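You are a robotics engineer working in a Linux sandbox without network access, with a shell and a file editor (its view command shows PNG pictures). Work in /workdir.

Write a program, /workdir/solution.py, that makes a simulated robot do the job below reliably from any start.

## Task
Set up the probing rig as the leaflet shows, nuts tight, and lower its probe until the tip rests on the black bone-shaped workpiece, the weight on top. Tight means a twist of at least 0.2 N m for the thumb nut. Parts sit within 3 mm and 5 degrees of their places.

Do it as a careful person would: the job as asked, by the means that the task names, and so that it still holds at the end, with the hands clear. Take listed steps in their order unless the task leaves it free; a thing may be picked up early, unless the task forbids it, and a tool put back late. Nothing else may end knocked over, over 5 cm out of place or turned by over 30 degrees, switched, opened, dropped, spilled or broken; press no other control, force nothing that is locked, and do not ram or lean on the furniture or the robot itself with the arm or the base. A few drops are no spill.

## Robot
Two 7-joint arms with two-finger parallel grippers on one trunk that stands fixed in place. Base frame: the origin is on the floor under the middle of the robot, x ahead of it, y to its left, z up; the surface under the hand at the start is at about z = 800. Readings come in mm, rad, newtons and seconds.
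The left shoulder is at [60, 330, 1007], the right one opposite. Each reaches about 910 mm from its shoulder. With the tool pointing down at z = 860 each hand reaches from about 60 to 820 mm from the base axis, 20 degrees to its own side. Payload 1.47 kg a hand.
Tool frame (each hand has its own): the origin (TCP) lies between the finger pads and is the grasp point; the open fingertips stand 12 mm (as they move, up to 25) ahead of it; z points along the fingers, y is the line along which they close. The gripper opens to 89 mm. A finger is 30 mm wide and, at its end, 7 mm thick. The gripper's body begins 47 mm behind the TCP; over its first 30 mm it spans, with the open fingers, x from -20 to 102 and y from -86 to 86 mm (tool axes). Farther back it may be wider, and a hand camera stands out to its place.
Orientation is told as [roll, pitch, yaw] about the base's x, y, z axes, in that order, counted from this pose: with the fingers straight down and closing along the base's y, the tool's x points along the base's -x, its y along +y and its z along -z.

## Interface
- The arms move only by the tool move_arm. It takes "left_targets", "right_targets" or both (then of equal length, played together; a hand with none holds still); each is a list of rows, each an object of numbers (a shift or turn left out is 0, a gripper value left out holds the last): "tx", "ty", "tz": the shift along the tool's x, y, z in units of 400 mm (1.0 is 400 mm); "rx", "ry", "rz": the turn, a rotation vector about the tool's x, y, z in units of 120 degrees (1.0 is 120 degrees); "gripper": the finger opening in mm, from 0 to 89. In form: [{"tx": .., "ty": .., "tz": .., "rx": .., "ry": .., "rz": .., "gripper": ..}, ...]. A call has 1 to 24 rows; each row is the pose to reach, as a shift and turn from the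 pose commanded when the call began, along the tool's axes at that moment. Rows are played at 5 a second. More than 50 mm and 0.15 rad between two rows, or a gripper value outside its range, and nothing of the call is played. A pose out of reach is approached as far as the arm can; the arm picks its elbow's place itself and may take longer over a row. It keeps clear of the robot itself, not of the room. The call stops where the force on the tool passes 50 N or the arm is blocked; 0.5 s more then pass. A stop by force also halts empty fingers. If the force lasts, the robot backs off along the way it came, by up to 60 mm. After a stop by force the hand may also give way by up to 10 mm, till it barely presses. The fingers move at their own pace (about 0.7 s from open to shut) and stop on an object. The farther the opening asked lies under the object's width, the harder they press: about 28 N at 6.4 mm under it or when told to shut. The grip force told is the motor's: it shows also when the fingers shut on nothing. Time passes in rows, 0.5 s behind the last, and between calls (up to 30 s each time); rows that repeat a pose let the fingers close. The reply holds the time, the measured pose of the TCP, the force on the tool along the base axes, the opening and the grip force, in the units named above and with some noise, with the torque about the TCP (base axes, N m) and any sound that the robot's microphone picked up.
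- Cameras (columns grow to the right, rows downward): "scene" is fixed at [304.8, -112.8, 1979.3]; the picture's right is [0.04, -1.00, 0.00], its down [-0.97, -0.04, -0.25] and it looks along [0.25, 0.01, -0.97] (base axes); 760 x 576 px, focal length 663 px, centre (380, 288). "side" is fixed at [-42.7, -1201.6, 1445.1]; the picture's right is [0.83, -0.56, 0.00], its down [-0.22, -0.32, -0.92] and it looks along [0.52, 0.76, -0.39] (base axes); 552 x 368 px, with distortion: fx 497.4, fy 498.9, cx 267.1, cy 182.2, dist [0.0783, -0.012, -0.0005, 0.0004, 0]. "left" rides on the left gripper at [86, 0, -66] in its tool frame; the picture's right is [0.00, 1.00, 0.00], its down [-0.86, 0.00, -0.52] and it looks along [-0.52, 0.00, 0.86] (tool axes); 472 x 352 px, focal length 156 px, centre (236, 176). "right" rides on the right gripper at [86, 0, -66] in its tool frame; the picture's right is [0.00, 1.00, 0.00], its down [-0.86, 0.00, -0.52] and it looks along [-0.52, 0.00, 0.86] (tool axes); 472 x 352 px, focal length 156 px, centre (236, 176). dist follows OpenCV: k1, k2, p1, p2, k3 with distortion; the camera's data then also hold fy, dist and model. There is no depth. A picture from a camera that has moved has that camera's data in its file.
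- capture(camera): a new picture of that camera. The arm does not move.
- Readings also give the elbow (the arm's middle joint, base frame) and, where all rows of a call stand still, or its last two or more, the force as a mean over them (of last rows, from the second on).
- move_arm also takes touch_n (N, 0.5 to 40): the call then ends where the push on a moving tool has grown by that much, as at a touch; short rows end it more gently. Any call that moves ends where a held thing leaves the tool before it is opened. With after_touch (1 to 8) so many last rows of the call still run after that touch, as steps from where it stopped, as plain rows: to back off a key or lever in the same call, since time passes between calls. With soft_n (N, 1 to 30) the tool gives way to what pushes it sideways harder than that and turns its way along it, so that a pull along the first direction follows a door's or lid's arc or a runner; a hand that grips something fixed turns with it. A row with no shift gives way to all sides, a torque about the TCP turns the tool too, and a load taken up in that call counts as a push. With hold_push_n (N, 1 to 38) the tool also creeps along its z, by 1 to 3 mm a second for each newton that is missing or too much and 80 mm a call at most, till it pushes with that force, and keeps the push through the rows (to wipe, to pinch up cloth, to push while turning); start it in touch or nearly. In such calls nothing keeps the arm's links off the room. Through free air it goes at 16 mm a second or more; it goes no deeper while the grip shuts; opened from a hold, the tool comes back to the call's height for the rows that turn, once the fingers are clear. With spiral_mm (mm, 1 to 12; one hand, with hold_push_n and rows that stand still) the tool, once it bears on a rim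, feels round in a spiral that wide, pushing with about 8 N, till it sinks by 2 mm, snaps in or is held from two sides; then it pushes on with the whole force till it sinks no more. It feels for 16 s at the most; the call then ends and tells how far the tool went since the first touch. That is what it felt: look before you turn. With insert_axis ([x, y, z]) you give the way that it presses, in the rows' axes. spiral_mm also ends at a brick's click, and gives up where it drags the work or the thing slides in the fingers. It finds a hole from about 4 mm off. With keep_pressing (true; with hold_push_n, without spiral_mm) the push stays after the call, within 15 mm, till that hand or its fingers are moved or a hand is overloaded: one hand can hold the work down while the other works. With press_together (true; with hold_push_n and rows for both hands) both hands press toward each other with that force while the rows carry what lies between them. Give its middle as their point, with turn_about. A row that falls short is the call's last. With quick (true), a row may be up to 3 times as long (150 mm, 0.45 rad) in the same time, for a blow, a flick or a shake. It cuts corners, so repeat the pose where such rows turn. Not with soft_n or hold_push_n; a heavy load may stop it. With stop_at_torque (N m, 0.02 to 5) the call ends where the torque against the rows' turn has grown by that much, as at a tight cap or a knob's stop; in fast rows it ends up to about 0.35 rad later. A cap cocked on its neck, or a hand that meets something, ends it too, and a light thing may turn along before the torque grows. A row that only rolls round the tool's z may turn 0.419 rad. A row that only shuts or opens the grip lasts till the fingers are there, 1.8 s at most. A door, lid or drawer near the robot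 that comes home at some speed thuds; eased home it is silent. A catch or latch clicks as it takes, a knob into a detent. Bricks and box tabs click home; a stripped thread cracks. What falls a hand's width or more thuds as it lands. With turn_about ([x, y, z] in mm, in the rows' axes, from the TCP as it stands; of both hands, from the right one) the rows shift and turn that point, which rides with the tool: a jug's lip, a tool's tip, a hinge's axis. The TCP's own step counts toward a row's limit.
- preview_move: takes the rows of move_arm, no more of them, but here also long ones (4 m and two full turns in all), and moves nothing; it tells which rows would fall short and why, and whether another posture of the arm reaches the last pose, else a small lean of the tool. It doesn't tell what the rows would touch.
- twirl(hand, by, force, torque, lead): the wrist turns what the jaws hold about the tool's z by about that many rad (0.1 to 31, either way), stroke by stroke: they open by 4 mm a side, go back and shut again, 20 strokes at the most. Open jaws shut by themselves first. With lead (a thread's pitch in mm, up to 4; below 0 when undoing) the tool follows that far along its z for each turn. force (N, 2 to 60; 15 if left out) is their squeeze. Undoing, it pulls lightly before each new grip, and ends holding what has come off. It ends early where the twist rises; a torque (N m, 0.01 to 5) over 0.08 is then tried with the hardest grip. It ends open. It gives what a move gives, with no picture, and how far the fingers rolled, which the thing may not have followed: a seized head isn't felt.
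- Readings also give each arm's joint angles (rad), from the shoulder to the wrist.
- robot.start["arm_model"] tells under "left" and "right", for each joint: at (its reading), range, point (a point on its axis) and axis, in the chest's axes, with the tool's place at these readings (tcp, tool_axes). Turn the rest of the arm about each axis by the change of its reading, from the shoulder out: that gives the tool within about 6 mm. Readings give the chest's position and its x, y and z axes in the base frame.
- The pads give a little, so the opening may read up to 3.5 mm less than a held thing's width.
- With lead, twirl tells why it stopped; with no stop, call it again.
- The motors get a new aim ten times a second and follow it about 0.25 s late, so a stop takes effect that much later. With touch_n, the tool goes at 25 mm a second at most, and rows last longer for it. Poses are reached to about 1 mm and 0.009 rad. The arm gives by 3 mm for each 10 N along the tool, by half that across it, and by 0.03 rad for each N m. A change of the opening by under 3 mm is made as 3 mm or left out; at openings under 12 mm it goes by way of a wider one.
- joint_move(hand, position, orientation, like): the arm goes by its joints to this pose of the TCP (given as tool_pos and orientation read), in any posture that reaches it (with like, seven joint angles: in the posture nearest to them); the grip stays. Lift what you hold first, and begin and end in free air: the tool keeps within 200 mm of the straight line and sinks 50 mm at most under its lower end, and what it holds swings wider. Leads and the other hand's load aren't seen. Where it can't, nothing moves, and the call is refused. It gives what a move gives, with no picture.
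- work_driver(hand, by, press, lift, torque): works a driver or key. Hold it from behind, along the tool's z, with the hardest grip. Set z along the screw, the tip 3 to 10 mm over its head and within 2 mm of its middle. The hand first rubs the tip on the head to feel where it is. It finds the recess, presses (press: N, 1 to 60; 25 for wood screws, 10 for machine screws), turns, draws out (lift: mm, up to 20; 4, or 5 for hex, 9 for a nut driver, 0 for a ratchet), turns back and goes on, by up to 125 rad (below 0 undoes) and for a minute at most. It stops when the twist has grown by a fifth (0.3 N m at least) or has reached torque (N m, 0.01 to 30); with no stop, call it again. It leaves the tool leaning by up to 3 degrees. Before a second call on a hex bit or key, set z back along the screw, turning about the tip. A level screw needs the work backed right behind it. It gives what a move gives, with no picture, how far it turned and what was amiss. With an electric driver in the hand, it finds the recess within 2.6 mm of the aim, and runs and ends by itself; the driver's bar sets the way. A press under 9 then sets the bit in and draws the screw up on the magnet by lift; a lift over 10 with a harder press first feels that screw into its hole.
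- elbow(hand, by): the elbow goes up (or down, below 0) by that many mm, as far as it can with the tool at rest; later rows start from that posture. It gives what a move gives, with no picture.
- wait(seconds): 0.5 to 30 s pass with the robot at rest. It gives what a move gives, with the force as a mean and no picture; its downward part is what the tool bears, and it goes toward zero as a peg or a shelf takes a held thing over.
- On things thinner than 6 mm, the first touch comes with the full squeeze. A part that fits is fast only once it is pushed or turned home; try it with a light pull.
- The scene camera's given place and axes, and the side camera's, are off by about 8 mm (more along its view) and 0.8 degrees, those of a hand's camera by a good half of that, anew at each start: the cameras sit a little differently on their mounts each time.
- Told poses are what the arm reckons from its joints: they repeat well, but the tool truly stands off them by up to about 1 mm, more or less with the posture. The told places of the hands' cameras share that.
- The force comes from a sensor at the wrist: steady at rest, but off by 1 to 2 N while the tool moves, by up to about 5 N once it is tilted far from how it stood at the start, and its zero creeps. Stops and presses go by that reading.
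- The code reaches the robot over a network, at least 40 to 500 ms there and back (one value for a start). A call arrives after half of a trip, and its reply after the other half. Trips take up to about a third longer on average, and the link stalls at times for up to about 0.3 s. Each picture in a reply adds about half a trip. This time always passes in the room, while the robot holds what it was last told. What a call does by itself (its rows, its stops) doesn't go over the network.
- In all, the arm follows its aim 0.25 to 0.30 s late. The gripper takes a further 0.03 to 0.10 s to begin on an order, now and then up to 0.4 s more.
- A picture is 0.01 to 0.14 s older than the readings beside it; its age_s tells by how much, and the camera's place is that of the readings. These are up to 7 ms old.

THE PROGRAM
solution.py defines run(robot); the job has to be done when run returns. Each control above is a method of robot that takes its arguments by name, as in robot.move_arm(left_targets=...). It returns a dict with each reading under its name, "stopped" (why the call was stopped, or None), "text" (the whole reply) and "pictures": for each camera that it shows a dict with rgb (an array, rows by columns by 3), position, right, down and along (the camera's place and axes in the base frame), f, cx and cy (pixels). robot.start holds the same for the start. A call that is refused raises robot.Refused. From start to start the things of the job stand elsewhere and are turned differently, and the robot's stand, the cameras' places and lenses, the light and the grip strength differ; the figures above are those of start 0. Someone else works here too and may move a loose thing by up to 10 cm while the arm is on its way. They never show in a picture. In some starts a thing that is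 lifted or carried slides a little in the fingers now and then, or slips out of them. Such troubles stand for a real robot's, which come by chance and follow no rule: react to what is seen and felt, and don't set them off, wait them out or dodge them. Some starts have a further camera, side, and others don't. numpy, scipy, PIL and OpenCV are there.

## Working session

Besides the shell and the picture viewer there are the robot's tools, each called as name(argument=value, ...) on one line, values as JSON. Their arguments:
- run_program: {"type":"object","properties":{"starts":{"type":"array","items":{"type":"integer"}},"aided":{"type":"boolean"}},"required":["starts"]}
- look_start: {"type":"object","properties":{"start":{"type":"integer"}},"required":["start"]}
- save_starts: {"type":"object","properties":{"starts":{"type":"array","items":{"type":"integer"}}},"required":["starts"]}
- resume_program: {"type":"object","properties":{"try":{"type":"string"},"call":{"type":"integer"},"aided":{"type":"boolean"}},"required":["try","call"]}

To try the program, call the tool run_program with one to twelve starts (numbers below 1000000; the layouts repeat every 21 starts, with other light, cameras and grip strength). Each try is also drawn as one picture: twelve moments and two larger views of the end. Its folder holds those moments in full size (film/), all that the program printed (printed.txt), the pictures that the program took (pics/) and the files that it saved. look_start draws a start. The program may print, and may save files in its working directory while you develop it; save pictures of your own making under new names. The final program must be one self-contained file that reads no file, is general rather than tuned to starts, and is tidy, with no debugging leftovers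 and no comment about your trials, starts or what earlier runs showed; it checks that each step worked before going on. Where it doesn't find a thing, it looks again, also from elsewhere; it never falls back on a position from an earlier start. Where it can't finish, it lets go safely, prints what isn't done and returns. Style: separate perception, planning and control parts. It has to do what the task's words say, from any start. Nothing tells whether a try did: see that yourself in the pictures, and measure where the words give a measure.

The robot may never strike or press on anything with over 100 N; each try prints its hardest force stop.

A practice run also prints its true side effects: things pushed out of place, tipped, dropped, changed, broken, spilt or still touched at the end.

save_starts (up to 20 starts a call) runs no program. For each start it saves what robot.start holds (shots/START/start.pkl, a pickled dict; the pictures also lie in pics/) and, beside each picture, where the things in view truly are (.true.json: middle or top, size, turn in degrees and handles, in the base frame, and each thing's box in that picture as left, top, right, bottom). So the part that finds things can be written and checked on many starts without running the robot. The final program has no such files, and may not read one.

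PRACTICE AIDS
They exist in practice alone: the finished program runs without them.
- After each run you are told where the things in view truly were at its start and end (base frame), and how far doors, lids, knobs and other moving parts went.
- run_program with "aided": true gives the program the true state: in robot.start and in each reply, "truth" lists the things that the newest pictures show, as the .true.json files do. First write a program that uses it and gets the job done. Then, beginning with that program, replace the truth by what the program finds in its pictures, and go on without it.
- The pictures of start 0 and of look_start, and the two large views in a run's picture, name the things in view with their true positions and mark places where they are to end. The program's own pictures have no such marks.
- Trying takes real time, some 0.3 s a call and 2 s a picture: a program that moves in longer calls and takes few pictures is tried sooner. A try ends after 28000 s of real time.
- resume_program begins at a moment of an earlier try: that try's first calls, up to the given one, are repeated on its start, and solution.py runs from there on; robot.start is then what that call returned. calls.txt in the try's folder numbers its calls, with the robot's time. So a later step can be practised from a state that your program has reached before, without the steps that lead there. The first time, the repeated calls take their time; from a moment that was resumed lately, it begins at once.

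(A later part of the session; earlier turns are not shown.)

run_program(starts=[104,106,130,131,134,135,136,139,140,142], aided=true)

```text
start 104: the program ran to its end; ended at 2130 s after 1299 calls; force stops 0; side effects: none; picture: runs/034_start104/film.png
truly, at the start (base frame, mm): probing base middle [670.0, 26.0, 858.0], turned -87.0 degrees; locating dowel middle [541.0, 187.0, 821.0], turned 77.0 degrees; locating dowel middle [564.0, 325.0, 827.0], turned 156.0 degrees; locating dowel middle [632.0, 189.0, 827.0], turned -174.0 degrees; locating dowel middle [681.0, 308.0, 827.0], turned -156.0 degrees; locating dowel middle [617.0, 477.0, 806.0], turned -1.0 degrees; bone-shaped workpiece middle [730.0, 379.0, 819.0], turned -90.0 degrees; bowed workpiece middle [738.0, 224.0, 819.0], turned 103.0 degrees; round workpiece middle [657.0, 401.0, 819.0], turned 157.0 degrees; datum ball middle [549.0, 281.0, 828.0], turned -65.0 degrees; bridge column middle [698.0, -308.0, 842.0], turned 142.0 degrees; bridge column middle [611.0, -414.0, 842.0], turned 127.0 degrees; probe bridge middle [769.0, -373.0, 815.0], turned 88.0 degrees; guide bush middle [647.0, -277.0, 818.0], turned -69.0 degrees; plunger probe middle [659.0, -216.0, 879.0], turned -90.0 degrees; probe weight middle [545.0, -379.0, 811.0], turned -180.0 degrees
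truly, at the end (base frame, mm): probing base middle [657.0, 18.0, 858.0], turned -95.0 degrees; locating dowel middle [700.0, 54.0, 827.0], turned -50.0 degrees; locating dowel middle [613.0, 114.0, 827.0], turned 118.0 degrees; locating dowel middle [608.0, 54.0, 827.0], turned 149.0 degrees; locating dowel middle [693.0, -25.0, 827.0], turned 167.0 degrees; locating dowel middle [610.0, -10.0, 827.0], turned -178.0 degrees; bone-shaped workpiece middle [697.0, 18.0, 831.0], turned -95.0 degrees; bowed workpiece middle [618.0, 83.0, 831.0], turned -95.0 degrees; round workpiece middle [610.0, -10.0, 831.0], turned 91.0 degrees; datum ball middle [604.0, -76.0, 835.0], turned -101.0 degrees; bridge column middle [705.0, 115.0, 854.0], turned 82.0 degrees; bridge column middle [689.0, -85.0, 854.0], turned 157.0 degrees; probe bridge middle [697.0, 15.0, 896.0], turned -95.0 degrees; guide bush middle [696.0, 16.0, 904.0], turned -78.0 degrees; plunger probe middle [696.0, 16.0, 917.0], turned -159.0 degrees; probe weight middle [695.0, 17.0, 981.0], turned -34.0 degrees
[ WARN:0@420.846] global loadsave.cpp:1063 imwrite_ Unsupported depth image for selected encoder is fallbacked to CV_8U.
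The rig is set up.

start 106: the program ran to its end; ended at 2670 s after 1610 calls; force stops 1, the hardest at 50 N; side effects: none; picture: runs/034_start106/film.png
truly, at the start (base frame, mm): probing base middle [560.0, 65.0, 858.0], turned -90.0 degrees; locating dowel middle [490.0, 475.0, 827.0], turned -90.0 degrees; locating dowel middle [473.0, 367.0, 827.0], turned 26.0 degrees; locating dowel middle [521.0, 502.0, 827.0], turned -16.0 degrees; locating dowel middle [566.0, 339.0, 827.0], turned -117.0 degrees; locating dowel middle [434.0, 301.0, 806.0], turned 90.0 degrees; bone-shaped workpiece middle [668.0, 462.0, 819.0], turned -121.0 degrees; bowed workpiece middle [628.0, 285.0, 819.0], turned -90.0 degrees; round workpiece middle [561.0, 428.0, 819.0], turned 163.0 degrees; datum ball middle [485.0, 519.0, 828.0], turned 108.0 degrees; bridge column middle [403.0, -319.0, 811.0], turned 92.0 degrees; bridge column middle [588.0, -366.0, 842.0], turned -37.0 degrees; probe bridge middle [635.0, -235.0, 822.0], turned -90.0 degrees; guide bush middle [576.0, -130.0, 818.0], turned -98.0 degrees; plunger probe middle [516.0, -120.0, 830.0], turned 154.0 degrees; probe weight middle [525.0, -388.0, 811.0], turned 47.0 degrees
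truly, at the end (base frame, mm): probing base middle [563.0, 63.0, 858.0], turned -92.0 degrees; locating dowel middle [512.0, 96.0, 827.0], turned -138.0 degrees; locating dowel middle [602.0, 22.0, 827.0], turned 121.0 degrees; locating dowel middle [513.0, 156.0, 827.0], turned -46.0 degrees; locating dowel middle [604.0, 102.0, 827.0], turned 177.0 degrees; locating dowel middle [517.0, 32.0, 827.0], turned -6.0 degrees; bone-shaped workpiece middle [604.0, 66.0, 831.0], turned -92.0 degrees; bowed workpiece middle [520.0, 126.0, 831.0], turned -92.0 degrees; round workpiece middle [518.0, 32.0, 831.0], turned 87.0 degrees; datum ball middle [515.0, -34.0, 835.0], turned 32.0 degrees; bridge column middle [601.0, -38.0, 854.0], turned -86.0 degrees; bridge column middle [606.0, 162.0, 854.0], turned 7.0 degrees; probe bridge middle [602.0, 62.0, 896.0], turned -92.0 degrees; guide bush middle [601.0, 62.0, 905.0], turned -177.0 degrees; plunger probe middle [600.0, 61.0, 917.0], turned 77.0 degrees; probe weight middle [593.0, 58.0, 980.0], turned 94.0 degrees
Not done: setting the probe upright

start 130: the program ran to its end; ended at 1592 s after 967 calls; force stops 0; side effects: none; picture: runs/034_start130/film.png
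truly, at the start (base frame, mm): probing base middle [483.0, 132.0, 858.0], turned -9.0 degrees; locating dowel middle [457.0, 488.0, 827.0], turned 34.0 degrees; locating dowel middle [671.0, 318.0, 821.0], turned 107.0 degrees; locating dowel middle [444.0, 368.0, 821.0], turned 17.0 degrees; locating dowel middle [433.0, 267.0, 806.0], turned 109.0 degrees; locating dowel middle [540.0, 491.0, 827.0], turned 79.0 degrees; bone-shaped workpiece middle [650.0, 517.0, 819.0], turned 93.0 degrees; bowed workpiece middle [546.0, 307.0, 819.0], turned 91.0 degrees; round workpiece middle [544.0, 394.0, 819.0], turned 174.0 degrees; datum ball middle [443.0, 530.0, 828.0], turned 8.0 degrees; bridge column middle [539.0, -251.0, 817.0], turned -144.0 degrees; bridge column middle [541.0, -369.0, 811.0], turned -5.0 degrees; probe bridge middle [635.0, -185.0, 822.0], turned -90.0 degrees; guide bush middle [578.0, -33.0, 813.0], turned 101.0 degrees; plunger probe middle [533.0, -173.0, 824.0], turned -35.0 degrees; probe weight middle [464.0, -303.0, 813.0], turned -114.0 degrees
truly, at the end (base frame, mm): probing base middle [483.0, 132.0, 858.0], turned -9.0 degrees; locating dowel middle [528.0, 166.0, 827.0], turned -132.0 degrees; locating dowel middle [443.0, 85.0, 827.0], turned 48.0 degrees; locating dowel middle [449.0, 178.0, 827.0], turned 0.0 degrees; locating dowel middle [508.0, 83.0, 827.0], turned 127.0 degrees; locating dowel middle [384.0, 94.0, 827.0], turned 30.0 degrees; bone-shaped workpiece middle [485.0, 172.0, 831.0], turned -8.0 degrees; bowed workpiece middle [415.0, 97.0, 831.0], turned -9.0 degrees; round workpiece middle [508.0, 82.0, 831.0], turned -169.0 degrees; datum ball middle [573.0, 73.0, 835.0], turned -64.0 degrees; bridge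 column middle [588.0, 157.0, 854.0], turned -101.0 degrees; bridge column middle [390.0, 187.0, 854.0], turned -173.0 degrees; probe bridge middle [489.0, 172.0, 896.0], turned 171.0 degrees; guide bush middle [489.0, 172.0, 904.0], turned 105.0 degrees; plunger probe middle [489.0, 171.0, 917.0], turned -32.0 degrees; probe weight middle [489.0, 170.0, 981.0], turned -66.0 degrees
The rig is set up.

start 131: the program ran to its end; ended at 1990 s after 1261 calls; force stops 0; side effects: none; picture: runs/034_start131/film.png
truly, at the start (base frame, mm): probing base middle [536.0, 73.0, 858.0], turned -90.0 degrees; locating dowel middle [463.0, 298.0, 827.0], turned -1.0 degrees; locating dowel middle [458.0, 330.0, 827.0], turned 27.0 degrees; locating dowel middle [516.0, 207.0, 818.0], turned 137.0 degrees; locating dowel middle [444.0, 452.0, 821.0], turned -81.0 degrees; locating dowel middle [515.0, 331.0, 827.0], turned 141.0 degrees; bone-shaped workpiece middle [630.0, 429.0, 819.0], turned -90.0 degrees; bowed workpiece middle [637.0, 278.0, 819.0], turned 110.0 degrees; round workpiece middle [567.0, 432.0, 819.0], turned 70.0 degrees; datum ball middle [476.0, 561.0, 811.0], turned -176.0 degrees; bridge column middle [422.0, -160.0, 811.0], turned -90.0 degrees; bridge column middle [536.0, -313.0, 842.0], turned 77.0 degrees; probe bridge middle [641.0, -280.0, 822.0], turned 81.0 degrees; guide bush middle [445.0, -297.0, 813.0], turned -179.0 degrees; plunger probe middle [549.0, -259.0, 827.0], turned 73.0 degrees; probe weight middle [440.0, -373.0, 810.0], turned 58.0 degrees
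truly, at the end (base frame, mm): probing base middle [536.0, 73.0, 858.0], turned -90.0 degrees; locating dowel middle [576.0, 33.0, 827.0], turned 118.0 degrees; locating dowel middle [485.0, 105.0, 827.0], turned -2.0 degrees; locating dowel middle [491.0, 41.0, 827.0], turned -110.0 degrees; locating dowel middle [577.0, 113.0, 827.0], turned -158.0 degrees; locating dowel middle [485.0, 165.0, 827.0], turned 111.0 degrees; bone-shaped workpiece middle [577.0, 77.0, 831.0], turned -90.0 degrees; bowed workpiece middle [493.0, 135.0, 831.0], turned -90.0 degrees; round workpiece middle [492.0, 41.0, 831.0], turned 11.0 degrees; datum ball middle [491.0, -25.0, 835.0], turned 141.0 degrees; bridge column middle [576.0, -28.0, 854.0], turned -159.0 degrees; bridge column middle [577.0, 173.0, 854.0], turned 123.0 degrees; probe bridge middle [576.0, 73.0, 896.0], turned -90.0 degrees; guide bush middle [576.0, 73.0, 903.0], turned 112.0 degrees; plunger probe middle [575.0, 72.0, 917.0], turned 141.0 degrees; probe weight middle [576.0, 73.0, 981.0], turned 146.0 degrees
The rig is set up.

start 134: the program ran to its end; ended at 1530 s after 945 calls; force stops 0; side effects: none; picture: runs/034_start134/film.png
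truly, at the start (base frame, mm): probing base middle [459.0, -83.0, 858.0], turned -157.0 degrees; locating dowel middle [503.0, 393.0, 821.0], turned -68.0 degrees; locating dowel middle [460.0, 284.0, 827.0], turned 141.0 degrees; locating dowel middle [686.0, 250.0, 806.0], turned 90.0 degrees; locating dowel middle [463.0, 54.0, 806.0], turned 163.0 degrees; locating dowel middle [581.0, 206.0, 827.0], turned -145.0 degrees; bone-shaped workpiece middle [621.0, 325.0, 819.0], turned -24.0 degrees; bowed workpiece middle [625.0, 120.0, 819.0], turned -73.0 degrees; round workpiece middle [555.0, 120.0, 819.0], turned -90.0 degrees; datum ball middle [540.0, 189.0, 834.0], turned 27.0 degrees; bridge column middle [651.0, -579.0, 811.0], turned -180.0 degrees; bridge column middle [576.0, -392.0, 842.0], turned 26.0 degrees; probe bridge middle [635.0, -385.0, 822.0], turned -90.0 degrees; guide bush middle [456.0, -403.0, 818.0], turned -21.0 degrees; plunger probe middle [467.0, -335.0, 827.0], turned 97.0 degrees; probe weight middle [468.0, -488.0, 813.0], turned 135.0 degrees
truly, at the end (base frame, mm): probing base middle [459.0, -83.0, 858.0], turned -157.0 degrees; locating dowel middle [511.0, -105.0, 827.0], turned 156.0 degrees; locating dowel middle [437.0, -136.0, 827.0], turned 170.0 degrees; locating dowel middle [469.0, -23.0, 827.0], turned 72.0 degrees; locating dowel middle [412.0, -54.0, 827.0], turned 78.0 degrees; locating dowel middle [524.0, 0.0, 827.0], turned -159.0 degrees; bone-shaped workpiece middle [478.0, -119.0, 831.0], turned -157.0 degrees; bowed workpiece middle [499.0, -18.0, 831.0], turned -158.0 degrees; round workpiece middle [413.0, -54.0, 831.0], turned -104.0 degrees; datum ball middle [352.0, -79.0, 835.0], turned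 12.0 degrees; bridge column middle [382.0, -159.0, 854.0], turned 78.0 degrees; bridge column middle [566.0, -81.0, 854.0], turned 56.0 degrees; probe bridge middle [475.0, -119.0, 896.0], turned 23.0 degrees; guide bush middle [475.0, -120.0, 904.0], turned 52.0 degrees; plunger probe middle [476.0, -120.0, 917.0], turned 14.0 degrees; probe weight middle [477.0, -122.0, 981.0], turned 180.0 degrees
The rig is set up.

start 135: the program ran to its end; ended at 1583 s after 1019 calls; force stops 0; side effects: none; picture: runs/034_start135/film.png
truly, at the start (base frame, mm): probing base middle [660.0, 65.0, 858.0], turned -90.0 degrees; locating dowel middle [616.0, 332.0, 827.0], turned -100.0 degrees; locating dowel middle [644.0, 354.0, 827.0], turned -90.0 degrees; locating dowel middle [620.0, 519.0, 821.0], turned 16.0 degrees; locating dowel middle [772.0, 275.0, 821.0], turned 85.0 degrees; locating dowel middle [643.0, 474.0, 827.0], turned -123.0 degrees; bone-shaped workpiece middle [772.0, 456.0, 818.0], turned -92.0 degrees; bowed workpiece middle [728.0, 285.0, 819.0], turned -90.0 degrees; round workpiece middle [641.0, 229.0, 819.0], turned 13.0 degrees; datum ball middle [709.0, 518.0, 828.0], turned 90.0 degrees; bridge column middle [637.0, -235.0, 842.0], turned -2.0 degrees; bridge column middle [681.0, -329.0, 842.0], turned 40.0 degrees; probe bridge middle [731.0, -258.0, 822.0], turned 92.0 degrees; guide bush middle [630.0, -352.0, 818.0], turned -133.0 degrees; plunger probe middle [647.0, -117.0, 832.0], turned -139.0 degrees; probe weight middle [551.0, -384.0, 811.0], turned 152.0 degrees
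truly, at the end (base frame, mm): probing base middle [639.0, 57.0, 858.0], turned -101.0 degrees; locating dowel middle [589.0, 34.0, 827.0], turned -126.0 degrees; locating dowel middle [593.0, 98.0, 827.0], turned -131.0 degrees; locating dowel middle [671.0, 10.0, 827.0], turned 115.0 degrees; locating dowel middle [686.0, 89.0, 827.0], turned -1.0 degrees; locating dowel middle [604.0, 157.0, 827.0], turned 179.0 degrees; bone-shaped workpiece middle [679.0, 53.0, 831.0], turned -101.0 degrees; bowed workpiece middle [606.0, 126.0, 831.0], turned -101.0 degrees; round workpiece middle [589.0, 33.0, 831.0], turned 77.0 degrees; datum ball middle [577.0, -31.0, 835.0], turned -52.0 degrees; bridge column middle [660.0, -49.0, 854.0], turned 14.0 degrees; bridge column middle [697.0, 148.0, 854.0], turned -5.0 degrees; probe bridge middle [678.0, 50.0, 896.0], turned 79.0 degrees; guide bush middle [678.0, 50.0, 904.0], turned -147.0 degrees; plunger probe middle [677.0, 51.0, 917.0], turned 113.0 degrees; probe weight middle [676.0, 52.0, 981.0], turned -54.0 degrees
The rig is set up.

start 136: the program ran to its end; ended at 1369 s after 871 calls; force stops 0; side effects: none; picture: runs/034_start136/film.png
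truly, at the start (base frame, mm): probing base middle [578.0, -23.0, 858.0], turned 180.0 degrees; locating dowel middle [724.0, 259.0, 821.0], turned -112.0 degrees; locating dowel middle [531.0, 403.0, 827.0], turned 3.0 degrees; locating dowel middle [508.0, 304.0, 827.0], turned -71.0 degrees; locating dowel middle [506.0, 131.0, 827.0], turned 156.0 degrees; locating dowel middle [484.0, 206.0, 806.0], turned -105.0 degrees; bone-shaped workpiece middle [617.0, 390.0, 819.0], turned -143.0 degrees; bowed workpiece middle [678.0, 185.0, 819.0], turned -90.0 degrees; round workpiece middle [582.0, 187.0, 819.0], turned 158.0 degrees; datum ball middle [597.0, 253.0, 834.0], turned 8.0 degrees; bridge column middle [493.0, -486.0, 836.0], turned 1.0 degrees; bridge column middle [446.0, -251.0, 811.0], turned -92.0 degrees; probe bridge middle [685.0, -335.0, 822.0], turned -90.0 degrees; guide bush middle [586.0, -209.0, 818.0], turned 29.0 degrees; plunger probe middle [598.0, -317.0, 827.0], turned 126.0 degrees; probe weight middle [511.0, -362.0, 813.0], turned -99.0 degrees
truly, at the end (base frame, mm): probing base middle [578.0, -23.0, 858.0], turned 180.0 degrees; locating dowel middle [611.0, 29.0, 827.0], turned -141.0 degrees; locating dowel middle [538.0, -63.0, 827.0], turned -42.0 degrees; locating dowel middle [618.0, -63.0, 827.0], turned 139.0 degrees; locating dowel middle [670.0, 29.0, 827.0], turned 156.0 degrees; locating dowel middle [547.0, 22.0, 827.0], turned -61.0 degrees; bone-shaped workpiece middle [582.0, -63.0, 831.0], turned -180.0 degrees; bowed workpiece middle [641.0, 21.0, 831.0], turned -179.0 degrees; round workpiece middle [547.0, 22.0, 831.0], turned -172.0 degrees; datum ball middle [480.0, 22.0, 835.0], turned -22.0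 degrees; bridge column middle [678.0, -63.0, 854.0], turned 46.0 degrees; bridge column middle [478.0, -62.0, 854.0], turned 90.0 degrees; probe bridge middle [578.0, -63.0, 896.0], turned 0.0 degrees; guide bush middle [577.0, -63.0, 904.0], turned 29.0 degrees; plunger probe middle [577.0, -63.0, 917.0], turned -167.0 degrees; probe weight middle [576.0, -64.0, 981.0], turned -65.0 degrees
The rig is set up.

start 139: the program ran to its end; ended at 1711 s after 951 calls; force stops 0; side effects: none; picture: runs/034_start139/film.png
truly, at the start (base frame, mm): probing base middle [577.0, 23.0, 858.0], turned 2.0 degrees; locating dowel middle [542.0, 321.0, 821.0], turned 10.0 degrees; locating dowel middle [585.0, 232.0, 827.0], turned -105.0 degrees; locating dowel middle [542.0, 167.0, 821.0], turned 97.0 degrees; locating dowel middle [618.0, 252.0, 827.0], turned 44.0 degrees; locating dowel middle [776.0, 364.0, 821.0], turned -89.0 degrees; bone-shaped workpiece middle [730.0, 379.0, 819.0], turned -90.0 degrees; bowed workpiece middle [728.0, 235.0, 819.0], turned -90.0 degrees; round workpiece middle [660.0, 417.0, 819.0], turned -128.0 degrees; datum ball middle [659.0, 308.0, 834.0], turned 98.0 degrees; bridge column middle [634.0, -165.0, 842.0], turned 105.0 degrees; bridge column middle [687.0, -267.0, 842.0], turned -21.0 degrees; probe bridge middle [735.0, -285.0, 822.0], turned -90.0 degrees; guide bush middle [619.0, -335.0, 818.0], turned 149.0 degrees; plunger probe middle [659.0, -216.0, 879.0], turned -90.0 degrees; probe weight middle [548.0, -367.0, 812.0], turned -162.0 degrees
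truly, at the end (base frame, mm): probing base middle [577.0, 23.0, 858.0], turned 2.0 degrees; locating dowel middle [616.0, 64.0, 827.0], turned -120.0 degrees; locating dowel middle [611.0, -22.0, 827.0], turned -119.0 degrees; locating dowel middle [536.0, 61.0, 827.0], turned 118.0 degrees; locating dowel middle [548.0, -31.0, 827.0], turned 15.0 degrees; locating dowel middle [488.0, -33.0, 827.0], turned -133.0 degrees; bone-shaped workpiece middle [571.0, 62.0, 831.0], turned 2.0 degrees; bowed workpiece middle [518.0, -24.0, 831.0], turned 2.0 degrees; round workpiece middle [612.0, -22.0, 831.0], turned -172.0 degrees; datum ball middle [677.0, -19.0, 835.0], turned 20.0 degrees; bridge column middle [676.0, 66.0, 854.0], turned 106.0 degrees; bridge column middle [476.0, 59.0, 854.0], turned 72.0 degrees; probe bridge middle [576.0, 63.0, 896.0], turned 2.0 degrees; guide bush middle [575.0, 63.0, 904.0], turned 162.0 degrees; plunger probe middle [575.0, 63.0, 917.0], turned -86.0 degrees; probe weight middle [573.0, 64.0, 981.0], turned -131.0 degrees
The rig is set up.

start 140: the program ran to its end; ended at 1566 s after 966 calls; force stops 0; side effects: none; picture: runs/034_start140/film.png
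truly, at the start (base frame, mm): probing base middle [660.0, 65.0, 858.0], turned -90.0 degrees; locating dowel middle [596.0, 396.0, 827.0], turned 93.0 degrees; locating dowel middle [664.0, 512.0, 821.0], turned -95.0 degrees; locating dowel middle [721.0, 516.0, 821.0], turned 118.0 degrees; locating dowel middle [670.0, 206.0, 815.0], turned -174.0 degrees; locating dowel middle [562.0, 511.0, 821.0], turned 158.0 degrees; bone-shaped workpiece middle [730.0, 429.0, 819.0], turned -90.0 degrees; bowed workpiece middle [728.0, 285.0, 819.0], turned -90.0 degrees; round workpiece middle [642.0, 463.0, 819.0], turned -142.0 degrees; datum ball middle [581.0, 197.0, 819.0], turned 82.0 degrees; bridge column middle [675.0, -96.0, 842.0], turned -23.0 degrees; bridge column middle [511.0, -141.0, 811.0], turned 91.0 degrees; probe bridge middle [735.0, -235.0, 822.0], turned -90.0 degrees; guide bush middle [556.0, -275.0, 818.0], turned 164.0 degrees; plunger probe middle [665.0, -276.0, 827.0], turned 40.0 degrees; probe weight middle [655.0, -362.0, 813.0], turned -108.0 degrees
truly, at the end (base frame, mm): probing base middle [646.0, 56.0, 858.0], turned -98.0 degrees; locating dowel middle [691.0, 90.0, 827.0], turned 26.0 degrees; locating dowel middle [681.0, 11.0, 827.0], turned -12.0 degrees; locating dowel middle [599.0, 94.0, 827.0], turned 5.0 degrees; locating dowel middle [598.0, 30.0, 827.0], turned -41.0 degrees; locating dowel middle [607.0, 154.0, 827.0], turned 105.0 degrees; bone-shaped workpiece middle [687.0, 54.0, 831.0], turned -98.0 degrees; bowed workpiece middle [611.0, 123.0, 831.0], turned -98.0 degrees; round workpiece middle [598.0, 30.0, 831.0], turned -165.0 degrees; datum ball middle [589.0, -35.0, 835.0], turned 63.0 degrees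; bridge column middle [700.0, 149.0, 854.0], turned -83.0 degrees; bridge column middle [672.0, -49.0, 854.0], turned -111.0 degrees; probe bridge middle [686.0, 51.0, 896.0], turned -98.0 degrees; guide bush middle [686.0, 50.0, 904.0], turned -166.0 degrees; plunger probe middle [686.0, 50.0, 917.0], turned 86.0 degrees; probe weight middle [686.0, 48.0, 981.0], turned -123.0 degrees
The rig is set up.

start 142: the program ran to its end; ended at 1432 s after 871 calls; force stops 0; side effects: none; picture: runs/034_start142/film.png
truly, at the start (base frame, mm): probing base middle [660.0, -35.0, 858.0], turned -90.0 degrees; locating dowel middle [661.0, 387.0, 827.0], turned -77.0 degrees; locating dowel middle [559.0, 244.0, 827.0], turned -136.0 degrees; locating dowel middle [760.0, 119.0, 821.0], turned -37.0 degrees; locating dowel middle [616.0, 387.0, 827.0], turned -125.0 degrees; locating dowel middle [644.0, 340.0, 827.0], turned 33.0 degrees; bone-shaped workpiece middle [756.0, 382.0, 819.0], turned -106.0 degrees; bowed workpiece middle [728.0, 185.0, 819.0], turned -90.0 degrees; round workpiece middle [641.0, 248.0, 819.0], turned 126.0 degrees; datum ball middle [570.0, 415.0, 828.0], turned 176.0 degrees; bridge column middle [541.0, -299.0, 836.0], turned -8.0 degrees; bridge column middle [557.0, -228.0, 842.0], turned 45.0 degrees; probe bridge middle [735.0, -335.0, 822.0], turned -90.0 degrees; guide bush middle [524.0, -380.0, 814.0], turned 90.0 degrees; plunger probe middle [667.0, -332.0, 827.0], turned 143.0 degrees; probe weight middle [590.0, -435.0, 813.0], turned -90.0 degrees
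truly, at the end (base frame, mm): probing base middle [652.0, -30.0, 858.0], turned -86.0 degrees; locating dowel middle [610.0, -65.0, 827.0], turned -88.0 degrees; locating dowel middle [689.0, 13.0, 827.0], turned -131.0 degrees; locating dowel middle [598.0, -2.0, 827.0], turned -1.0 degrees; locating dowel middle [593.0, 57.0, 827.0], turned -150.0 degrees; locating dowel middle [695.0, -67.0, 827.0], turned -8.0 degrees; bone-shaped workpiece middle [691.0, -23.0, 831.0], turned -86.0 degrees; bowed workpiece middle [603.0, 28.0, 831.0], turned -85.0 degrees; round workpiece middle [610.0, -65.0, 831.0], turned 86.0 degrees; datum ball middle [615.0, -131.0, 835.0], turned 121.0 degrees; bridge column middle [700.0, -127.0, 854.0], turned 6.0 degrees; bridge column middle [685.0, 73.0, 854.0], turned 59.0 degrees; probe bridge middle [692.0, -27.0, 896.0], turned -86.0 degrees; guide bush middle [691.0, -27.0, 903.0], turned -153.0 degrees; plunger probe middle [691.0, -27.0, 917.0], turned 57.0 degrees; probe weight middle [691.0, -28.0, 981.0], turned -45.0 degrees
The rig is set up.
```

```bash
cd /workdir; awk 'NR%2==0{print $3}' mem.txt | sort -n | tail -1; python3 lg.py 034 s | grep -v "^ *[0-9]* [a-z]*@[0-9]* \[[LR][0-9.]*\( -\?[0-9]*>-\?[0-9]*\)\?\]$" | sed 's/ [0-9]*: tilt [0-9.]*\/[0-9]* \[[^]]*\] \([0-9]*: woff\)/ \1/g; s/sway \[[^]]*\] //g' | cut -c1-900
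```

```text
3110
##### runs/034_start104
 0 dowel@123 [L0.8 -10>-10] spiral@181
 2 dowel@220 [L0.2] spiral@243
 4 dowel@280 283: changes [ 414. -683.] [ 335. -481.] [127. 393.] [802. -18.] 316: sweep [t90 L5.6 50>-40] spiral@493
 5 round @503 [L0.3]
 6 bowed @532 [L0.4]
 7 bone-s@564 [L1.6 15>15]
 8 datum @592 [L1.0 5>5] spiral@615
 9 column@625 625: drag 45 [-35. -14.   0.] [677, 704] [R1.6 30>30]
 11 bridg@720 720: nograsp bridge [ 769. -372.  814.] tilt 33 sup 0.61 720: nudge R [-14.  24.   0.] lean 5 !726  the fingers did not meet the bridge [t16 R10.9 15>15] !748  the guide bush is not where it was [t15 R12.6 11>10] !779  the bridge slipped [L2.1 55>-35 asi] [t3 R4.2 15>15] !836  the fingers did not get hold of the bridge [t16 R2.5 16>0 via] [L2.4 15>15]
 12 thumb@904 [R3.1 30>30] 986: twist 0.25 999: twist 0.25 1012: twist 0.26
 13 thumb@1013 [R1.0] spiral@1035 1096: twist 0.24 1109: twist 0.27
 15 probe@1138 [t90 L2.2 -35>55] 1182: tilt 1.6/2 [1.6 0.2]
 16 weigh@1182 [t10 R1.9 17>20] 1222: REFUSED joint_move it found no way ther 1233: woff 5.3 true [ 5.6 -1.6] bias [0. 0.] 1264: woff 2.7 true [-1.9  1.3] bias [0. 0.] 1296: woff 2.5 true [-2.   1.2] bias [ 0.1 -0.3]
[1299 2130s c147] END 543 MB
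##### runs/034_start106
 1 dowel@242 [L0.4] !257  the dowel slipped [L0.4] spiral@311
 4 dowel@377 [t90 L5.2 -25>65]
 5 round @409 [L0.3]
 6 bowed @438 [L0.4]
 7 bone-s@468 [t8 L1.4 16>10]
 8 datum @499 [L0.7]
 10 colum@558 [t90 R2.3 -25>65] spiral@581
 11 bridg@591 [R0.6] 610: slid [ 0.1  1.2 -4.1] 5 spiral@613
 12 thumb@623 [R2.2 15>15] 705: twist 0.26 718: twist 0.26 731: twist 0.25
 13 thumb@732 [t24 L1.3 24>0] spiral@754 815: twist 0.28
 14 guide@816 [L1.0] !819  the arm was stopped on its way [L1.5] spiral@862
 15 probe@872 [t97 R4.9 -30>95] 925: tilt 2.4/2 [ 1.9 -1.3]
 16 weigh@925 [t7 R1.3 3>10] 972: woff 4.6 true [ 3.7 -0.7] bias [0. 0.] 1003: woff 3.0 true [1.6 1.5] bias [0. 0.] 1036: woff 3.2 true [-4.4  2.4] bias [-0.8 -0.2]
 15 probe@1036 1092: tilt 3.7/3 [-3.4  1.4] 1125: tilt 1.1/1 [1.  0.2]
 16 weigh@1125 [L0.6] 1144: slid [-0.4  0.2 -6.8] 3 1171: woff 4.3 true [ 3.3 -0.2] bias [-0.8 -0.2] 1204: woff 3.7 true [-5.2  1.5] bias [-2.4  0.1] 1235: woff 5.2 true [-6.4  0.3] bias [-1.5 -0.2]
 15 probe@1235 1290: tilt 2.7/2 [ 2.  -1.7]
 16 weigh@1290 [L0.8] 1337: woff 6.2 true [ 3.2 -3. ] bias [-1.5 -0.2] 1370: woff 4.9 true [-5.4  3.5] bias [-2.9  0.7]
 15 probe@1370 1426: tilt 3.2/3 [ 1.9 -2.6]
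 16 weigh@1426 [L0.8] 1472: woff 7.7 true [ 4.3 -5. ] bias [-2.9  0.7] 1504: woff 6.0 true [-6.4  3.3] bias [-4.   1.8]
 15 probe@1504 1560: tilt 4.3/4 [-4.2 -0.6]
 16 weigh@1560 [L0.8] 1607: woff 11.6 true [-10.6  -3.9] bias [-4.   1.8]
[1610 2670s c135] END 435 MB
##### runs/034_start130
 0 dowel@146 [L0.3] spiral@223
 4 dowel@320 [t90 L6.5 45>-45] spiral@344 !354  the dowel is not seen in its place
 5 round @371 [L0.3]
 6 bowed @401 [L0.3]
 7 bone-s@430 [L1.0 10>10]
 8 datum @457 [L0.7]
 9 column@484 [t90 R2.2 -20>70] 499: REFUSED joint_move it found no way ther
 10 colum@517 [t79 R0.9 -18>0 asi] 536: slid [-1.  -1.4  2.7] 31 [t90 R2.6 -25>65] !553  the column slipped [t90 R2.6 -25>65] !576  the column is not where it was [t90 R2.8 -35>55] [t90 R3.1 -30>60]
 12 thumb@656 [L0.5] spiral@677 738: twist 0.31
 13 thumb@739 [t22 L1.3 22>0] 817: twist 0.23 830: twist 0.25 843: twist 0.25
 14 guide@844 [L0.5] spiral@866
 15 probe@876 [t90 L2.4 -30>60] 920: tilt 0.8/1 [ 0.2 -0.7]
 16 weigh@920 [R1.1 5>5] 964: woff 1.4 true [-0.1 -1.2] bias [0. 0.]
[967 1592s c153] END 620 MB
##### runs/034_start131
 4 dowel@286 [t49 L3.3 21>70] spiral@309
 5 round @319 [L0.3]
 6 bowed @349 [L0.4]
 7 bone-s@380 [L1.2 10>10]
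 8 datum @409 [t92 L4.6 -17>75]
 10 colum@470 [t90 R2.4 -15>75] 483: REFUSED joint_move it found no way ther 486: REFUSED joint_move it found no way ther
 12 thumb@536 [L0.5] 617: twist 0.27
 13 thumb@618 [R0.5] 696: twist 0.27
 14 guide@697 [R0.7] !707  the fingers did not get hold of the guide bush [L0.7] spiral@746
 15 probe@756 [t91 R2.8 -16>75] 804: tilt 0.7/1 [0.4 0.6]
 16 weigh@804 [R1.1 5>5] 853: woff 6.5 true [-2.3  6.3] bias [0. 0.]
 15 probe@853 911: tilt 5.7/6 [ 4.6 -3.3] 943: tilt 2.2/2 [ 1.3 -1.8]
 16 weigh@943 [L0.7] 989: woff 5.8 true [ 3.3 -4.1] bias [0. 0.]
 15 probe@989 1047: tilt 4.3/4 [-3.4  2.7] 1081: tilt 0.8/1 [0.4 0.7]
 16 weigh@1081 [L0.6] 1128: woff 3.1 true [2.4 1.9] bias [0. 0.] 1160: woff 2.7 true [-3.1  1.2] bias [0. 0.] 1192: woff 2.9 true [-3.2 -0.6] bias [ 0.3 -0.1] 1225: woff 3.5 true [-4.4 -0.7] bias [0.6 0.1] 1258: woff 0.5 true [-0.3  0.4] bias [1.  0.3]
[1261 1990s c147] END 459 MB
##### runs/034_start134
 1 dowel@225 [L0.3] !233  the round workpiece is not where it was [L0.4]
 3 dowel@305 [t90 L7.6 50>-40] !335  the dowel is not seen in its place
 4 dowel@352 [t90 L5.7 -25>65 via] [L0.2]
 5 round @404 [L0.4 -5>-5]
 6 bowed @430 [L0.4]
 7 bone-s@458 [L1.0 10>10]
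 8 datum @486 [L0.7] spiral@509
 10 colum@549 [t90 R3.6 -7>85] spiral@572
 12 thumb@612 [R0.5] 690: twist 0.23 703: twist 0.24 716: twist 0.27
 13 thumb@717 [R0.5] 794: twist 0.31
 15 probe@822 [t91 R2.4 -26>65] [t90 R2.4 -25>65] 870: tilt 1.4/1 [-0.6  1.3]
 16 weigh@870 [R0.8] 916: woff 4.0 true [-1.5  3.8] bias [0. 0.] 944: woff 2.6 true [ 2.2 -2.3] bias [0. 0.]
[945 1530s c120] END 446 MB
##### runs/034_start135
 1 dowel@214 [L0.8 -10>-10] spiral@238
 5 round @333 [L0.3]
 6 bowed @362 [L0.4]
 7 bone-s@391 [t12 L4.0 26>30]
 8 datum @419 [L0.9]
 9 column@448 448: drag 45 [-46.   8.   0.] [661, 705] [R1.6 40>40]
 12 thumb@572 [t26 R3.5 -4>-30] 656: twist 0.26 669: twist 0.27
 13 thumb@670 [t33 R2.0 33>0] spiral@692 753: twist 0.24 766: twist 0.25 779: twist 0.27
 15 probe@807 [t101 R4.1 -24>-30 via] !812  the probe is not where it was [t94 R3.9 -24>75] 879: tilt 2.8/3 [-2.1 -1.8]
 16 weigh@879 [t8 R1.8 12>20] 928: woff 3.5 true [-2.8 -2.7] bias [0. 0.] 958: woff 4.3 true [ 1.  -2.7] bias [0. 0.] 987: woff 3.4 true [-2.9  3.4] bias [-0.4  1.4] 1016: woff 2.2 true [-2.   2.3] bias [0.2 0.9]
[1019 1583s c158] END 430 MB
##### runs/034_start136
 4 dowel@266 [t96 R3.4 59>-25] spiral@290
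 5 round @300 [L0.4]
 6 bowed @327 [L0.4]
 7 bone-s@354 [L1.4 5>5]
 8 datum @382 [L0.7] spiral@403
 10 colum@442 [t90 L2.0 0>90] spiral@468
 12 thumb@508 [R0.9] 585: twist 0.25 598: twist 0.24 611: twist 0.25
 13 thumb@612 [R1.0] spiral@634 696: twist 0.27
 15 probe@725 [t92 R8.0 37>25 via] [t90 R2.2 -35>55] 795: tilt 2.2/2 [-1.6  1.4]
 16 weigh@795 [R0.8] 841: woff 4.5 true [-3.3  4.2] bias [0. 0.] 870: woff 2.2 true [-2.  -1.2] bias [0. 0.]
[871 1369s c102] END 440 MB
##### runs/034_start139
 5 round @269 [L0.2]
 6 bowed @298 [L0.4]
 7 bone-s@327 [L1.2 10>10] spiral@351 spiral@355
 8 datum @364 [L1.1 5>5] !377  the datum ball slipped [t108 L1.4 -9>10 via] [t90 R2.9 -30>60 via] [R0.9 5>5]
 9 column@469 [R1.2 -10>-10] spiral@491
 11 bridg@532 [R0.5] 553: slid [ 0.3  0.1 -3.7] 1
 12 thumb@562 [R0.5] 639: twist 0.26 652: twist 0.27
 13 thumb@653 [R2.3 15>15] spiral@675 739: twist 0.26 752: twist 0.22 765: twist 0.25
 15 probe@795 [R0.4 5>5] 841: tilt 1.5/1 [-0.3 -1.5]
 16 weigh@841 [t9 R0.9 14>5] 888: woff 2.9 true [-0.6 -2.9] bias [0. 0.] 918: woff 3.0 true [-3.5  0.2] bias [0. 0.] 948: woff 2.6 true [-2.4  1.2] bias [ 0.3 -0. ]
[951 1711s c89] END 432 MB
##### runs/034_start140
 1 dowel@199 [L0.8 -10>-10] spiral@223
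 4 dowel@289 [t61 L4.3 9>70] spiral@313
 5 round @323 [L0.2]
 6 bowed @353 [L0.4]
 7 bone-s@382 [L1.1 10>10]
 8 datum @411 [t60 R2.6 32>-30 via] [L0.7]
 9 column@464 464: drag 46 [-32. -21.   0.] [662, 705] [R1.6 40>40]
 10 colum@525 [t90 L2.5 -25>65] spiral@546
 12 thumb@585 [R0.9 0>0 via] [L0.8] !622  the fingers did not get hold of the thumb nut [t6 L0.8 -6>0] 731: twist 0.24 744: twist 0.25 757: twist 0.26
 13 thumb@758 [t43 R2.8 43>0] 842: twist 0.27
 14 guide@843 [R2.1 15>15] spiral@864
 15 probe@874 [t91 R3.0 -26>65] 922: tilt 1.5/2 [ 0.6 -1.4]
 16 weigh@922 [R2.0 20>20] 965: woff 1.7 true [-0.2 -2.4] bias [0. 0.]
[966 1566s c144] END 440 MB
##### runs/034_start142
 5 round @301 [L0.4]
 6 bowed @329 [L0.6]
 7 bone-s@358 [L5.0 5>5]
 8 datum @387 [L1.2 10>10]
 9 column@415 415: drag 44 [-22.  13.   0.] [692, 670] [R1.3 20>20] spiral@467
 10 colum@477 [R1.0 10>10] spiral@499
 12 thumb@537 [R2.5 15>15] 619: twist 0.26 632: twist 0.24 645: twist 0.26
 13 thumb@646 [t49 R3.3 31>80] spiral@670 735: twist 0.27
 14 guide@736 [t90 R2.9 -11>80] 750: REFUSED joint_move it found no way ther 753: REFUSED joint_move it found no way ther
 15 probe@770 [t91 R4.1 -6>85] [t91 R4.1 -8>85] 825: tilt 0.4/0 [-0.3 -0.1]
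 16 weigh@825 [R1.6 10>10] 870: woff 1.1 true [-1.8  0.2] bias [0. 0.]
[871 1432s c89] END 424 MB
```

```bash
cd /workdir && free -m; python3 lg.py 034_start106 812 836 j | cut -c1-220; grep -n "^819\|^ *819" runs/034_start106/calls.txt | cut -c1-400
```

```text
               total        used        free      shared  buff/cache   available
Mem:            3984         402        2873          13         978        3582
Swap:              0           0           0
##### runs/034_start106
812 r m 2 hold_push_n=38.0 at [603.9 -41.3 942.1] err [0.8 -0.7 0] [-4 -6 6] F [-1.4 -6.9 38.8] w0.0 Tz0.28 j0.6 
813 r m 3 at [603.9 -41.4 942.1] err [0.8 -0.8 -15] [-4 -5 -5] F [7.6 -1.9 18.8] w0.0 
814 r m 3 at [597.9 -40.7 942.1] err [-6 0.7 -15] [-10 21 1] F [0.9 -1.3 2.2] w0.0 
815 r m 3 at [597.1 -39.3 955.6] err [-0.8 1.4 -1.5] [1 3 1] F [-0.3 -0.1 0] w0.0 
815 NOTE twist 0.28
816 r m 4 t12.0 at [597.2 -40 975.8] err [-0.7 0.7 -1.3] [1 3 1] F [0.1 -0.2 -0.3] w0.0 
816 === STEP 14 guide bush
816 PLAN guide bush [576 -130 819] tilt 0 sup 0.66 L cost 1.0 grasp 0.69 lean 0>0 direct [600 64 891] 0
817 r joint at [299.7 -480.2 1081] err [-0.3 -0.2 1] [-2 -4 -2] F [0.1 -0.5 0.2] w0.0 
818 l m 2 at [299.6 479.9 1080.2] err [-0.4 -0.1 0.2] [2 2 2] F [0.3 0.3 -0.4] w40.6 
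819 l joint at [575.2 173.6 941.5] err [-0.8 303.7 -4.3] [194 317 75] F [-0.1 3 3.6] w38.1 STOP the force on the tool passed its limit at 50 N (the readings are from after the stop) 
819 SETBACK the arm was stopped on its way
820 l m 5 t12.0 at [575.2 175.2 964.6] err [0 1.6 -0.9] [-1 2 6] F [0.6 0.2 -0.6] w38.1 
821 l joint at [591.5 192.6 972] err [-0.4 0.1 0] [1 -1 3] F [0.5 0.2 -0.4] w38.1 
824 l joint at [545.8 230.8 978.5] err [-0.3 0.7 0.1] [2 1 5] F [0.4 0 -0.6] w38.1 
825 l joint at [545.7 230.1 928.6] err [-0.4 0 0.2] [2 1 2] F [0.3 0.1 -0.5] w38.1 
828 l joint at [564.9 177 1024.6] err [0.4 0.1 0.8] [2 1 1] F [0.3 0.2 -0.9] w38.1 
829 l joint at [564.8 176.5 974.1] err [0.3 -0.4 0.3] [1 2 -1] F [0.3 0.2 -0.3] w38.1 
832 l joint at [519.5 142.8 978.6] err [-0.1 -0 0.2] [-3 2 3] F [0.5 0.2 -0.5] w38.1 
833 l joint at [519.4 142.2 928.5] err [-0.2 -0.6 0.1] [-0 -4 3] F [0.4 0.1 -0.6] w38.1 
836 l joint at [519.5 142.3 978.5] err [0.2 -0.3 0.1] [-2 -0 -1] F [0.5 0.1 -0.6] w38.1 
819:819 1414.2 s joint_move
```

```bash
cd /workdir && grep -h "NOTE woff\|NOTE tilt\|=== STEP 1[56]" runs/034_start106/log.txt | cut -c1-150;  python3 lg.py 034_start106 1036 1126 | grep -v "^[0-9]* [lr] m [0-9]* t8" | cut -c1-200
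```

```text
[872 1489s c105] === STEP 15 probe
[925 1582s c107] NOTE tilt 2.4/2 [ 1.9 -1.3]
[925 1582s c107] === STEP 16 weight
[972 1654s c109] NOTE tilt 2.2/2 [ 2.1 -0.3]
[972 1654s c109] NOTE woff 4.6 sway [ 4.7 -0.9] true [ 3.7 -0.7] bias [0. 0.]
[1003 1708s c110] NOTE tilt 0.5/1 [0.1 0.5]
[1003 1708s c110] NOTE woff 3.0 sway [3.3 0.7] true [1.6 1.5] bias [0. 0.]
[1036 1764s c111] NOTE tilt 4.2/2 [-3.9  1.6]
[1036 1764s c111] NOTE woff 3.2 sway [-2.2  2.2] true [-4.4  2.4] bias [-0.8 -0.2]
[1036 1764s c111] === STEP 15 probe
[1092 1851s c114] NOTE tilt 3.7/3 [-3.4  1.4]
[1125 1903s c115] NOTE tilt 1.1/1 [1.  0.2]
[1125 1903s c115] === STEP 16 weight
[1171 1971s c117] NOTE tilt 1.5/2 [ 1.5 -0.4]
[1171 1971s c117] NOTE woff 4.3 sway [ 4.4 -0.6] true [ 3.3 -0.2] bias [-0.8 -0.2]
[1204 2028s c118] NOTE tilt 3.6/2 [-3.5  0.9]
[1204 2028s c118] NOTE woff 3.7 sway [-3.4  0.8] true [-5.2  1.5] bias [-2.4  0.1]
[1235 2083s c119] NOTE tilt 5.3/4 [-5.3  0.3]
[1235 2083s c119] NOTE woff 5.2 sway [-4.9 -0.3] true [-6.4  0.3] bias [-1.5 -0.2]
[1235 2083s c119] === STEP 15 probe
[1290 2168s c121] NOTE tilt 2.7/2 [ 2.  -1.7]
[1290 2168s c121] === STEP 16 weight
[1337 2237s c123] NOTE tilt 3.1/3 [ 2.5 -1.9]
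[1337 2237s c123] NOTE woff 6.2 sway [ 5.4 -3.3] true [ 3.2 -3. ] bias [-1.5 -0.2]
[1370 2294s c125] NOTE tilt 5.4/3 [-4.9  2.1]
[1370 2294s c125] NOTE woff 4.9 sway [-4.1  2.6] true [-5.4  3.5] bias [-2.9  0.7]
[1370 2294s c125] === STEP 15 probe
[1426 2381s c127] NOTE tilt 3.2/3 [ 1.9 -2.6]
[1426 2381s c127] === STEP 16 weight
[1472 2448s c129] NOTE tilt 4.4/4 [ 3.  -3.2]
[1472 2448s c129] NOTE woff 7.7 sway [ 5.4 -5.4] true [ 4.3 -5. ] bias [-2.9  0.7]
[1504 2503s c130] NOTE tilt 6.2/4 [-5.8  1.9]
[1504 2503s c130] NOTE woff 6.0 sway [-5.1  2.9] true [-6.4  3.3] bias [-4.   1.8]
[1504 2503s c130] === STEP 15 probe
[1560 2592s c133] NOTE tilt 4.3/4 [-4.2 -0.6]
[1560 2592s c133] === STEP 16 weight
[1607 2662s c135] NOTE tilt 7.7/7 [-6.9 -3.4]
[1607 2662s c135] NOTE woff 11.6 sway [-10.3  -4.5] true [-10.6  -3.9] bias [-4.   1.8]
##### runs/034_start106
1036 fit _fit_base base p sup 0.60 seen 976 moved [-0.4 -1 -0] [0 -0 2] TRUTH [0.5 -0.3] yaw -91.58/-92.0
1036 fit fit_mounted probe sup 0.48 seen 1395 moved [0.2 0.3 0.5] [-3 -53 0] TRUTH [3.3 -1 1] tilt 4.2/2
1036 fit fit_mounted weight sup 0.53 seen 883 moved [1.8 -0.4 -0.5] [-16 -35 -0] TRUTH [2 -0.4 -0.5] tilt 2.2/2
1036 NOTE tilt 4.2/2 [-3.9 1.6]
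1036 NOTE woff 3.2 sway [-2.2 2.2] true [-4.4 2.4] bias [-0.8 -0.2]
1036 === STEP 15 probe
1037 l m 2 at [515.5 44.7 903.6] err [0.1 -0.4 -0.5] [1 1 -0] F [0.4 -0.5 -0.2] w60.5 
1041 fit follow_part weight sup 0.30 seen 131 moved [0.3 -0.1 -0] [0 0 0] TRUTH [2.3 -0.5 -0.5] tilt 0.0/2
1044 fit follow_part weight sup 0.42 seen 315 moved [-0.4 0.3 -0.1] [-0 -0 0] TRUTH [1.9 -0.2 -0.6] tilt 0.0/2
1044 fit follow_part weight sup 0.59 seen 281 moved [-0.2 0 -0.1] [-0 -0 0] TRUTH [-1.7 1.2 -4.3] tilt 0.0/2
1046 l m 8 t4.0 at [601 63.2 1000.4] err [0.1 -0.6 0.4] [2 4 1] F [0.5 -0.1 -0.2] w60.5 
1047 l m 2 at [600.8 63.9 1000.3] err [-0.1 0.1 0.3] [-2 1 0] F [0.3 -0.3 -0.1] w48.0 
1048 l m 7 t12.0 at [600.9 63.4 1032] err [0 -0.4 0] [-0 0 0] F [0.5 0 -2.3] w48.0 
1055 load TRUTH [-0 -0.4 -0.4] tilt 0.2/2
1057 l m 11 t2.5 at [271.4 -100.2 827.4] err [0.4 -0.1 4.4] [3 -2 2] F [0.4 -0.2 -2.1] w48.0 STOP touch 
1058 l m 2 at [271.5 -100.3 827.6] err [0.1 -0.1 0.2] [0 0 0] F [0.5 -0.2 -0.2] w59.2 
1060 l m 4 t12.0 at [271.4 -100.2 861.8] err [0 0 0.4] [0 0 0] F [0.6 -0.2 -0.3] w59.2 
1061 l m 2 at [271.4 -100 861.6] err [0 0.2 0.2] [0 0 0] F [0.6 0 -0.3] w78.4 
1065 fit _fit_base base p sup 0.62 seen 471 moved [0.3 0.3 -0] [0 -0 -2] TRUTH [0.7 0] yaw -91.67/-92.0
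1068 l m 2 at [603.4 61.4 968.7] err [-0.1 -0.2 0.3] [-0 -2 1] F [0.5 -0.6 -0.1] w41.6 
1070 l m 2 at [605.9 60.5 975] err [-0.2 0.4 0.8] [-2 -8 2] F [1.7 0.3 2.7] w41.6 
1071 l m 13 t1.0 at [606.4 60.5 975] err [0.3 0.4 10.8] [-4 -4 0] F [1.2 0 0.4] w41.6 STOP touch 
1072 l m 2 at [605.4 60 976] err [-1 -0.5 1] [9 1 2] F [0.6 -0.1 -0.3] w46.1 
1073 l m 2 at [605.4 60 976] err [-1 -0.5 1] [9 1 2] F [0.6 -0.1 -0.2] w78.1 
1092 fit _fit_base base p sup 0.61 seen 995 moved [-0.5 -0.3 -0] [0 -0 2] TRUTH [0.3 -0.3] yaw -91.58/-92.0
1092 fit fit_mounted probe sup 0.56 seen 1563 moved [0.1 0.5 0.2] [8 -17 0] TRUTH [1.3 -0.3 0.7] tilt 3.7/3
1092 NOTE tilt 3.7/3 [-3.4 1.4]
1093 l m 2 at [515.3 44.4 904] err [0 -0.2 -0.1] [-1 -1 -1] F [0.3 -0.6 -0.3] w78.1 
1099 fit _fit_base base p sup 0.63 seen 471 moved [0.6 0.7 -0] [0 -0 -2] TRUTH [0.8 0.4] yaw -91.67/-92.0
1102 l m 2 at [603.5 61.9 968.3] err [-0 -0 -0.1] [2 -1 0] F [0.2 -0.1 0.1] w41.6 
1104 l m 3 at [606.7 60 973.5] err [-0.8 0.3 -0.6] [-0 -1 0] F [0.5 -0.1 -1.7] w41.6 
1105 l m 13 t1.0 at [607.6 59.5 968.3] err [0.1 -0.2 4.2] [-0 -1 0] F [0.5 -0.1 -1.8] w41.6 STOP touch 
1106 l m 2 at [607.7 59.5 968.1] err [0.1 0 -0.2] [0 0 0] F [0.4 -0.1 -0.2] w46.1 
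1107 l m 2 at [607.7 59.4 968.1] err [0.1 -0.1 -0.2] [0 0 0] F [0.4 -0.1 -0.3] w78.1 
1125 fit _fit_base base p sup 0.61 seen 1001 moved [-0.4 -0.6 -0] [0 -0 2] TRUTH [0.4 -0.2] yaw -91.58/-92.0
1125 fit fit_mounted probe sup 0.57 seen 1536 moved [0.6 0.2 0.2] [4 -24 -0] TRUTH [1.3 -1.1 0.7] tilt 1.1/1
1125 NOTE tilt 1.1/1 [1 0.2]
1125 === STEP 16 weight
1125 PLAN weight [271 -100 807] tilt 0 sup 1.00 L cost 0.6 grasp 0.54 lean 0>0 direct [606 62 973] 0
1126 l m 2 at [515.3 45 903.9] err [-0.1 0.1 -0.2] [-2 -1 -3] F [0.3 -0.5 -0.1] w60.2 
```

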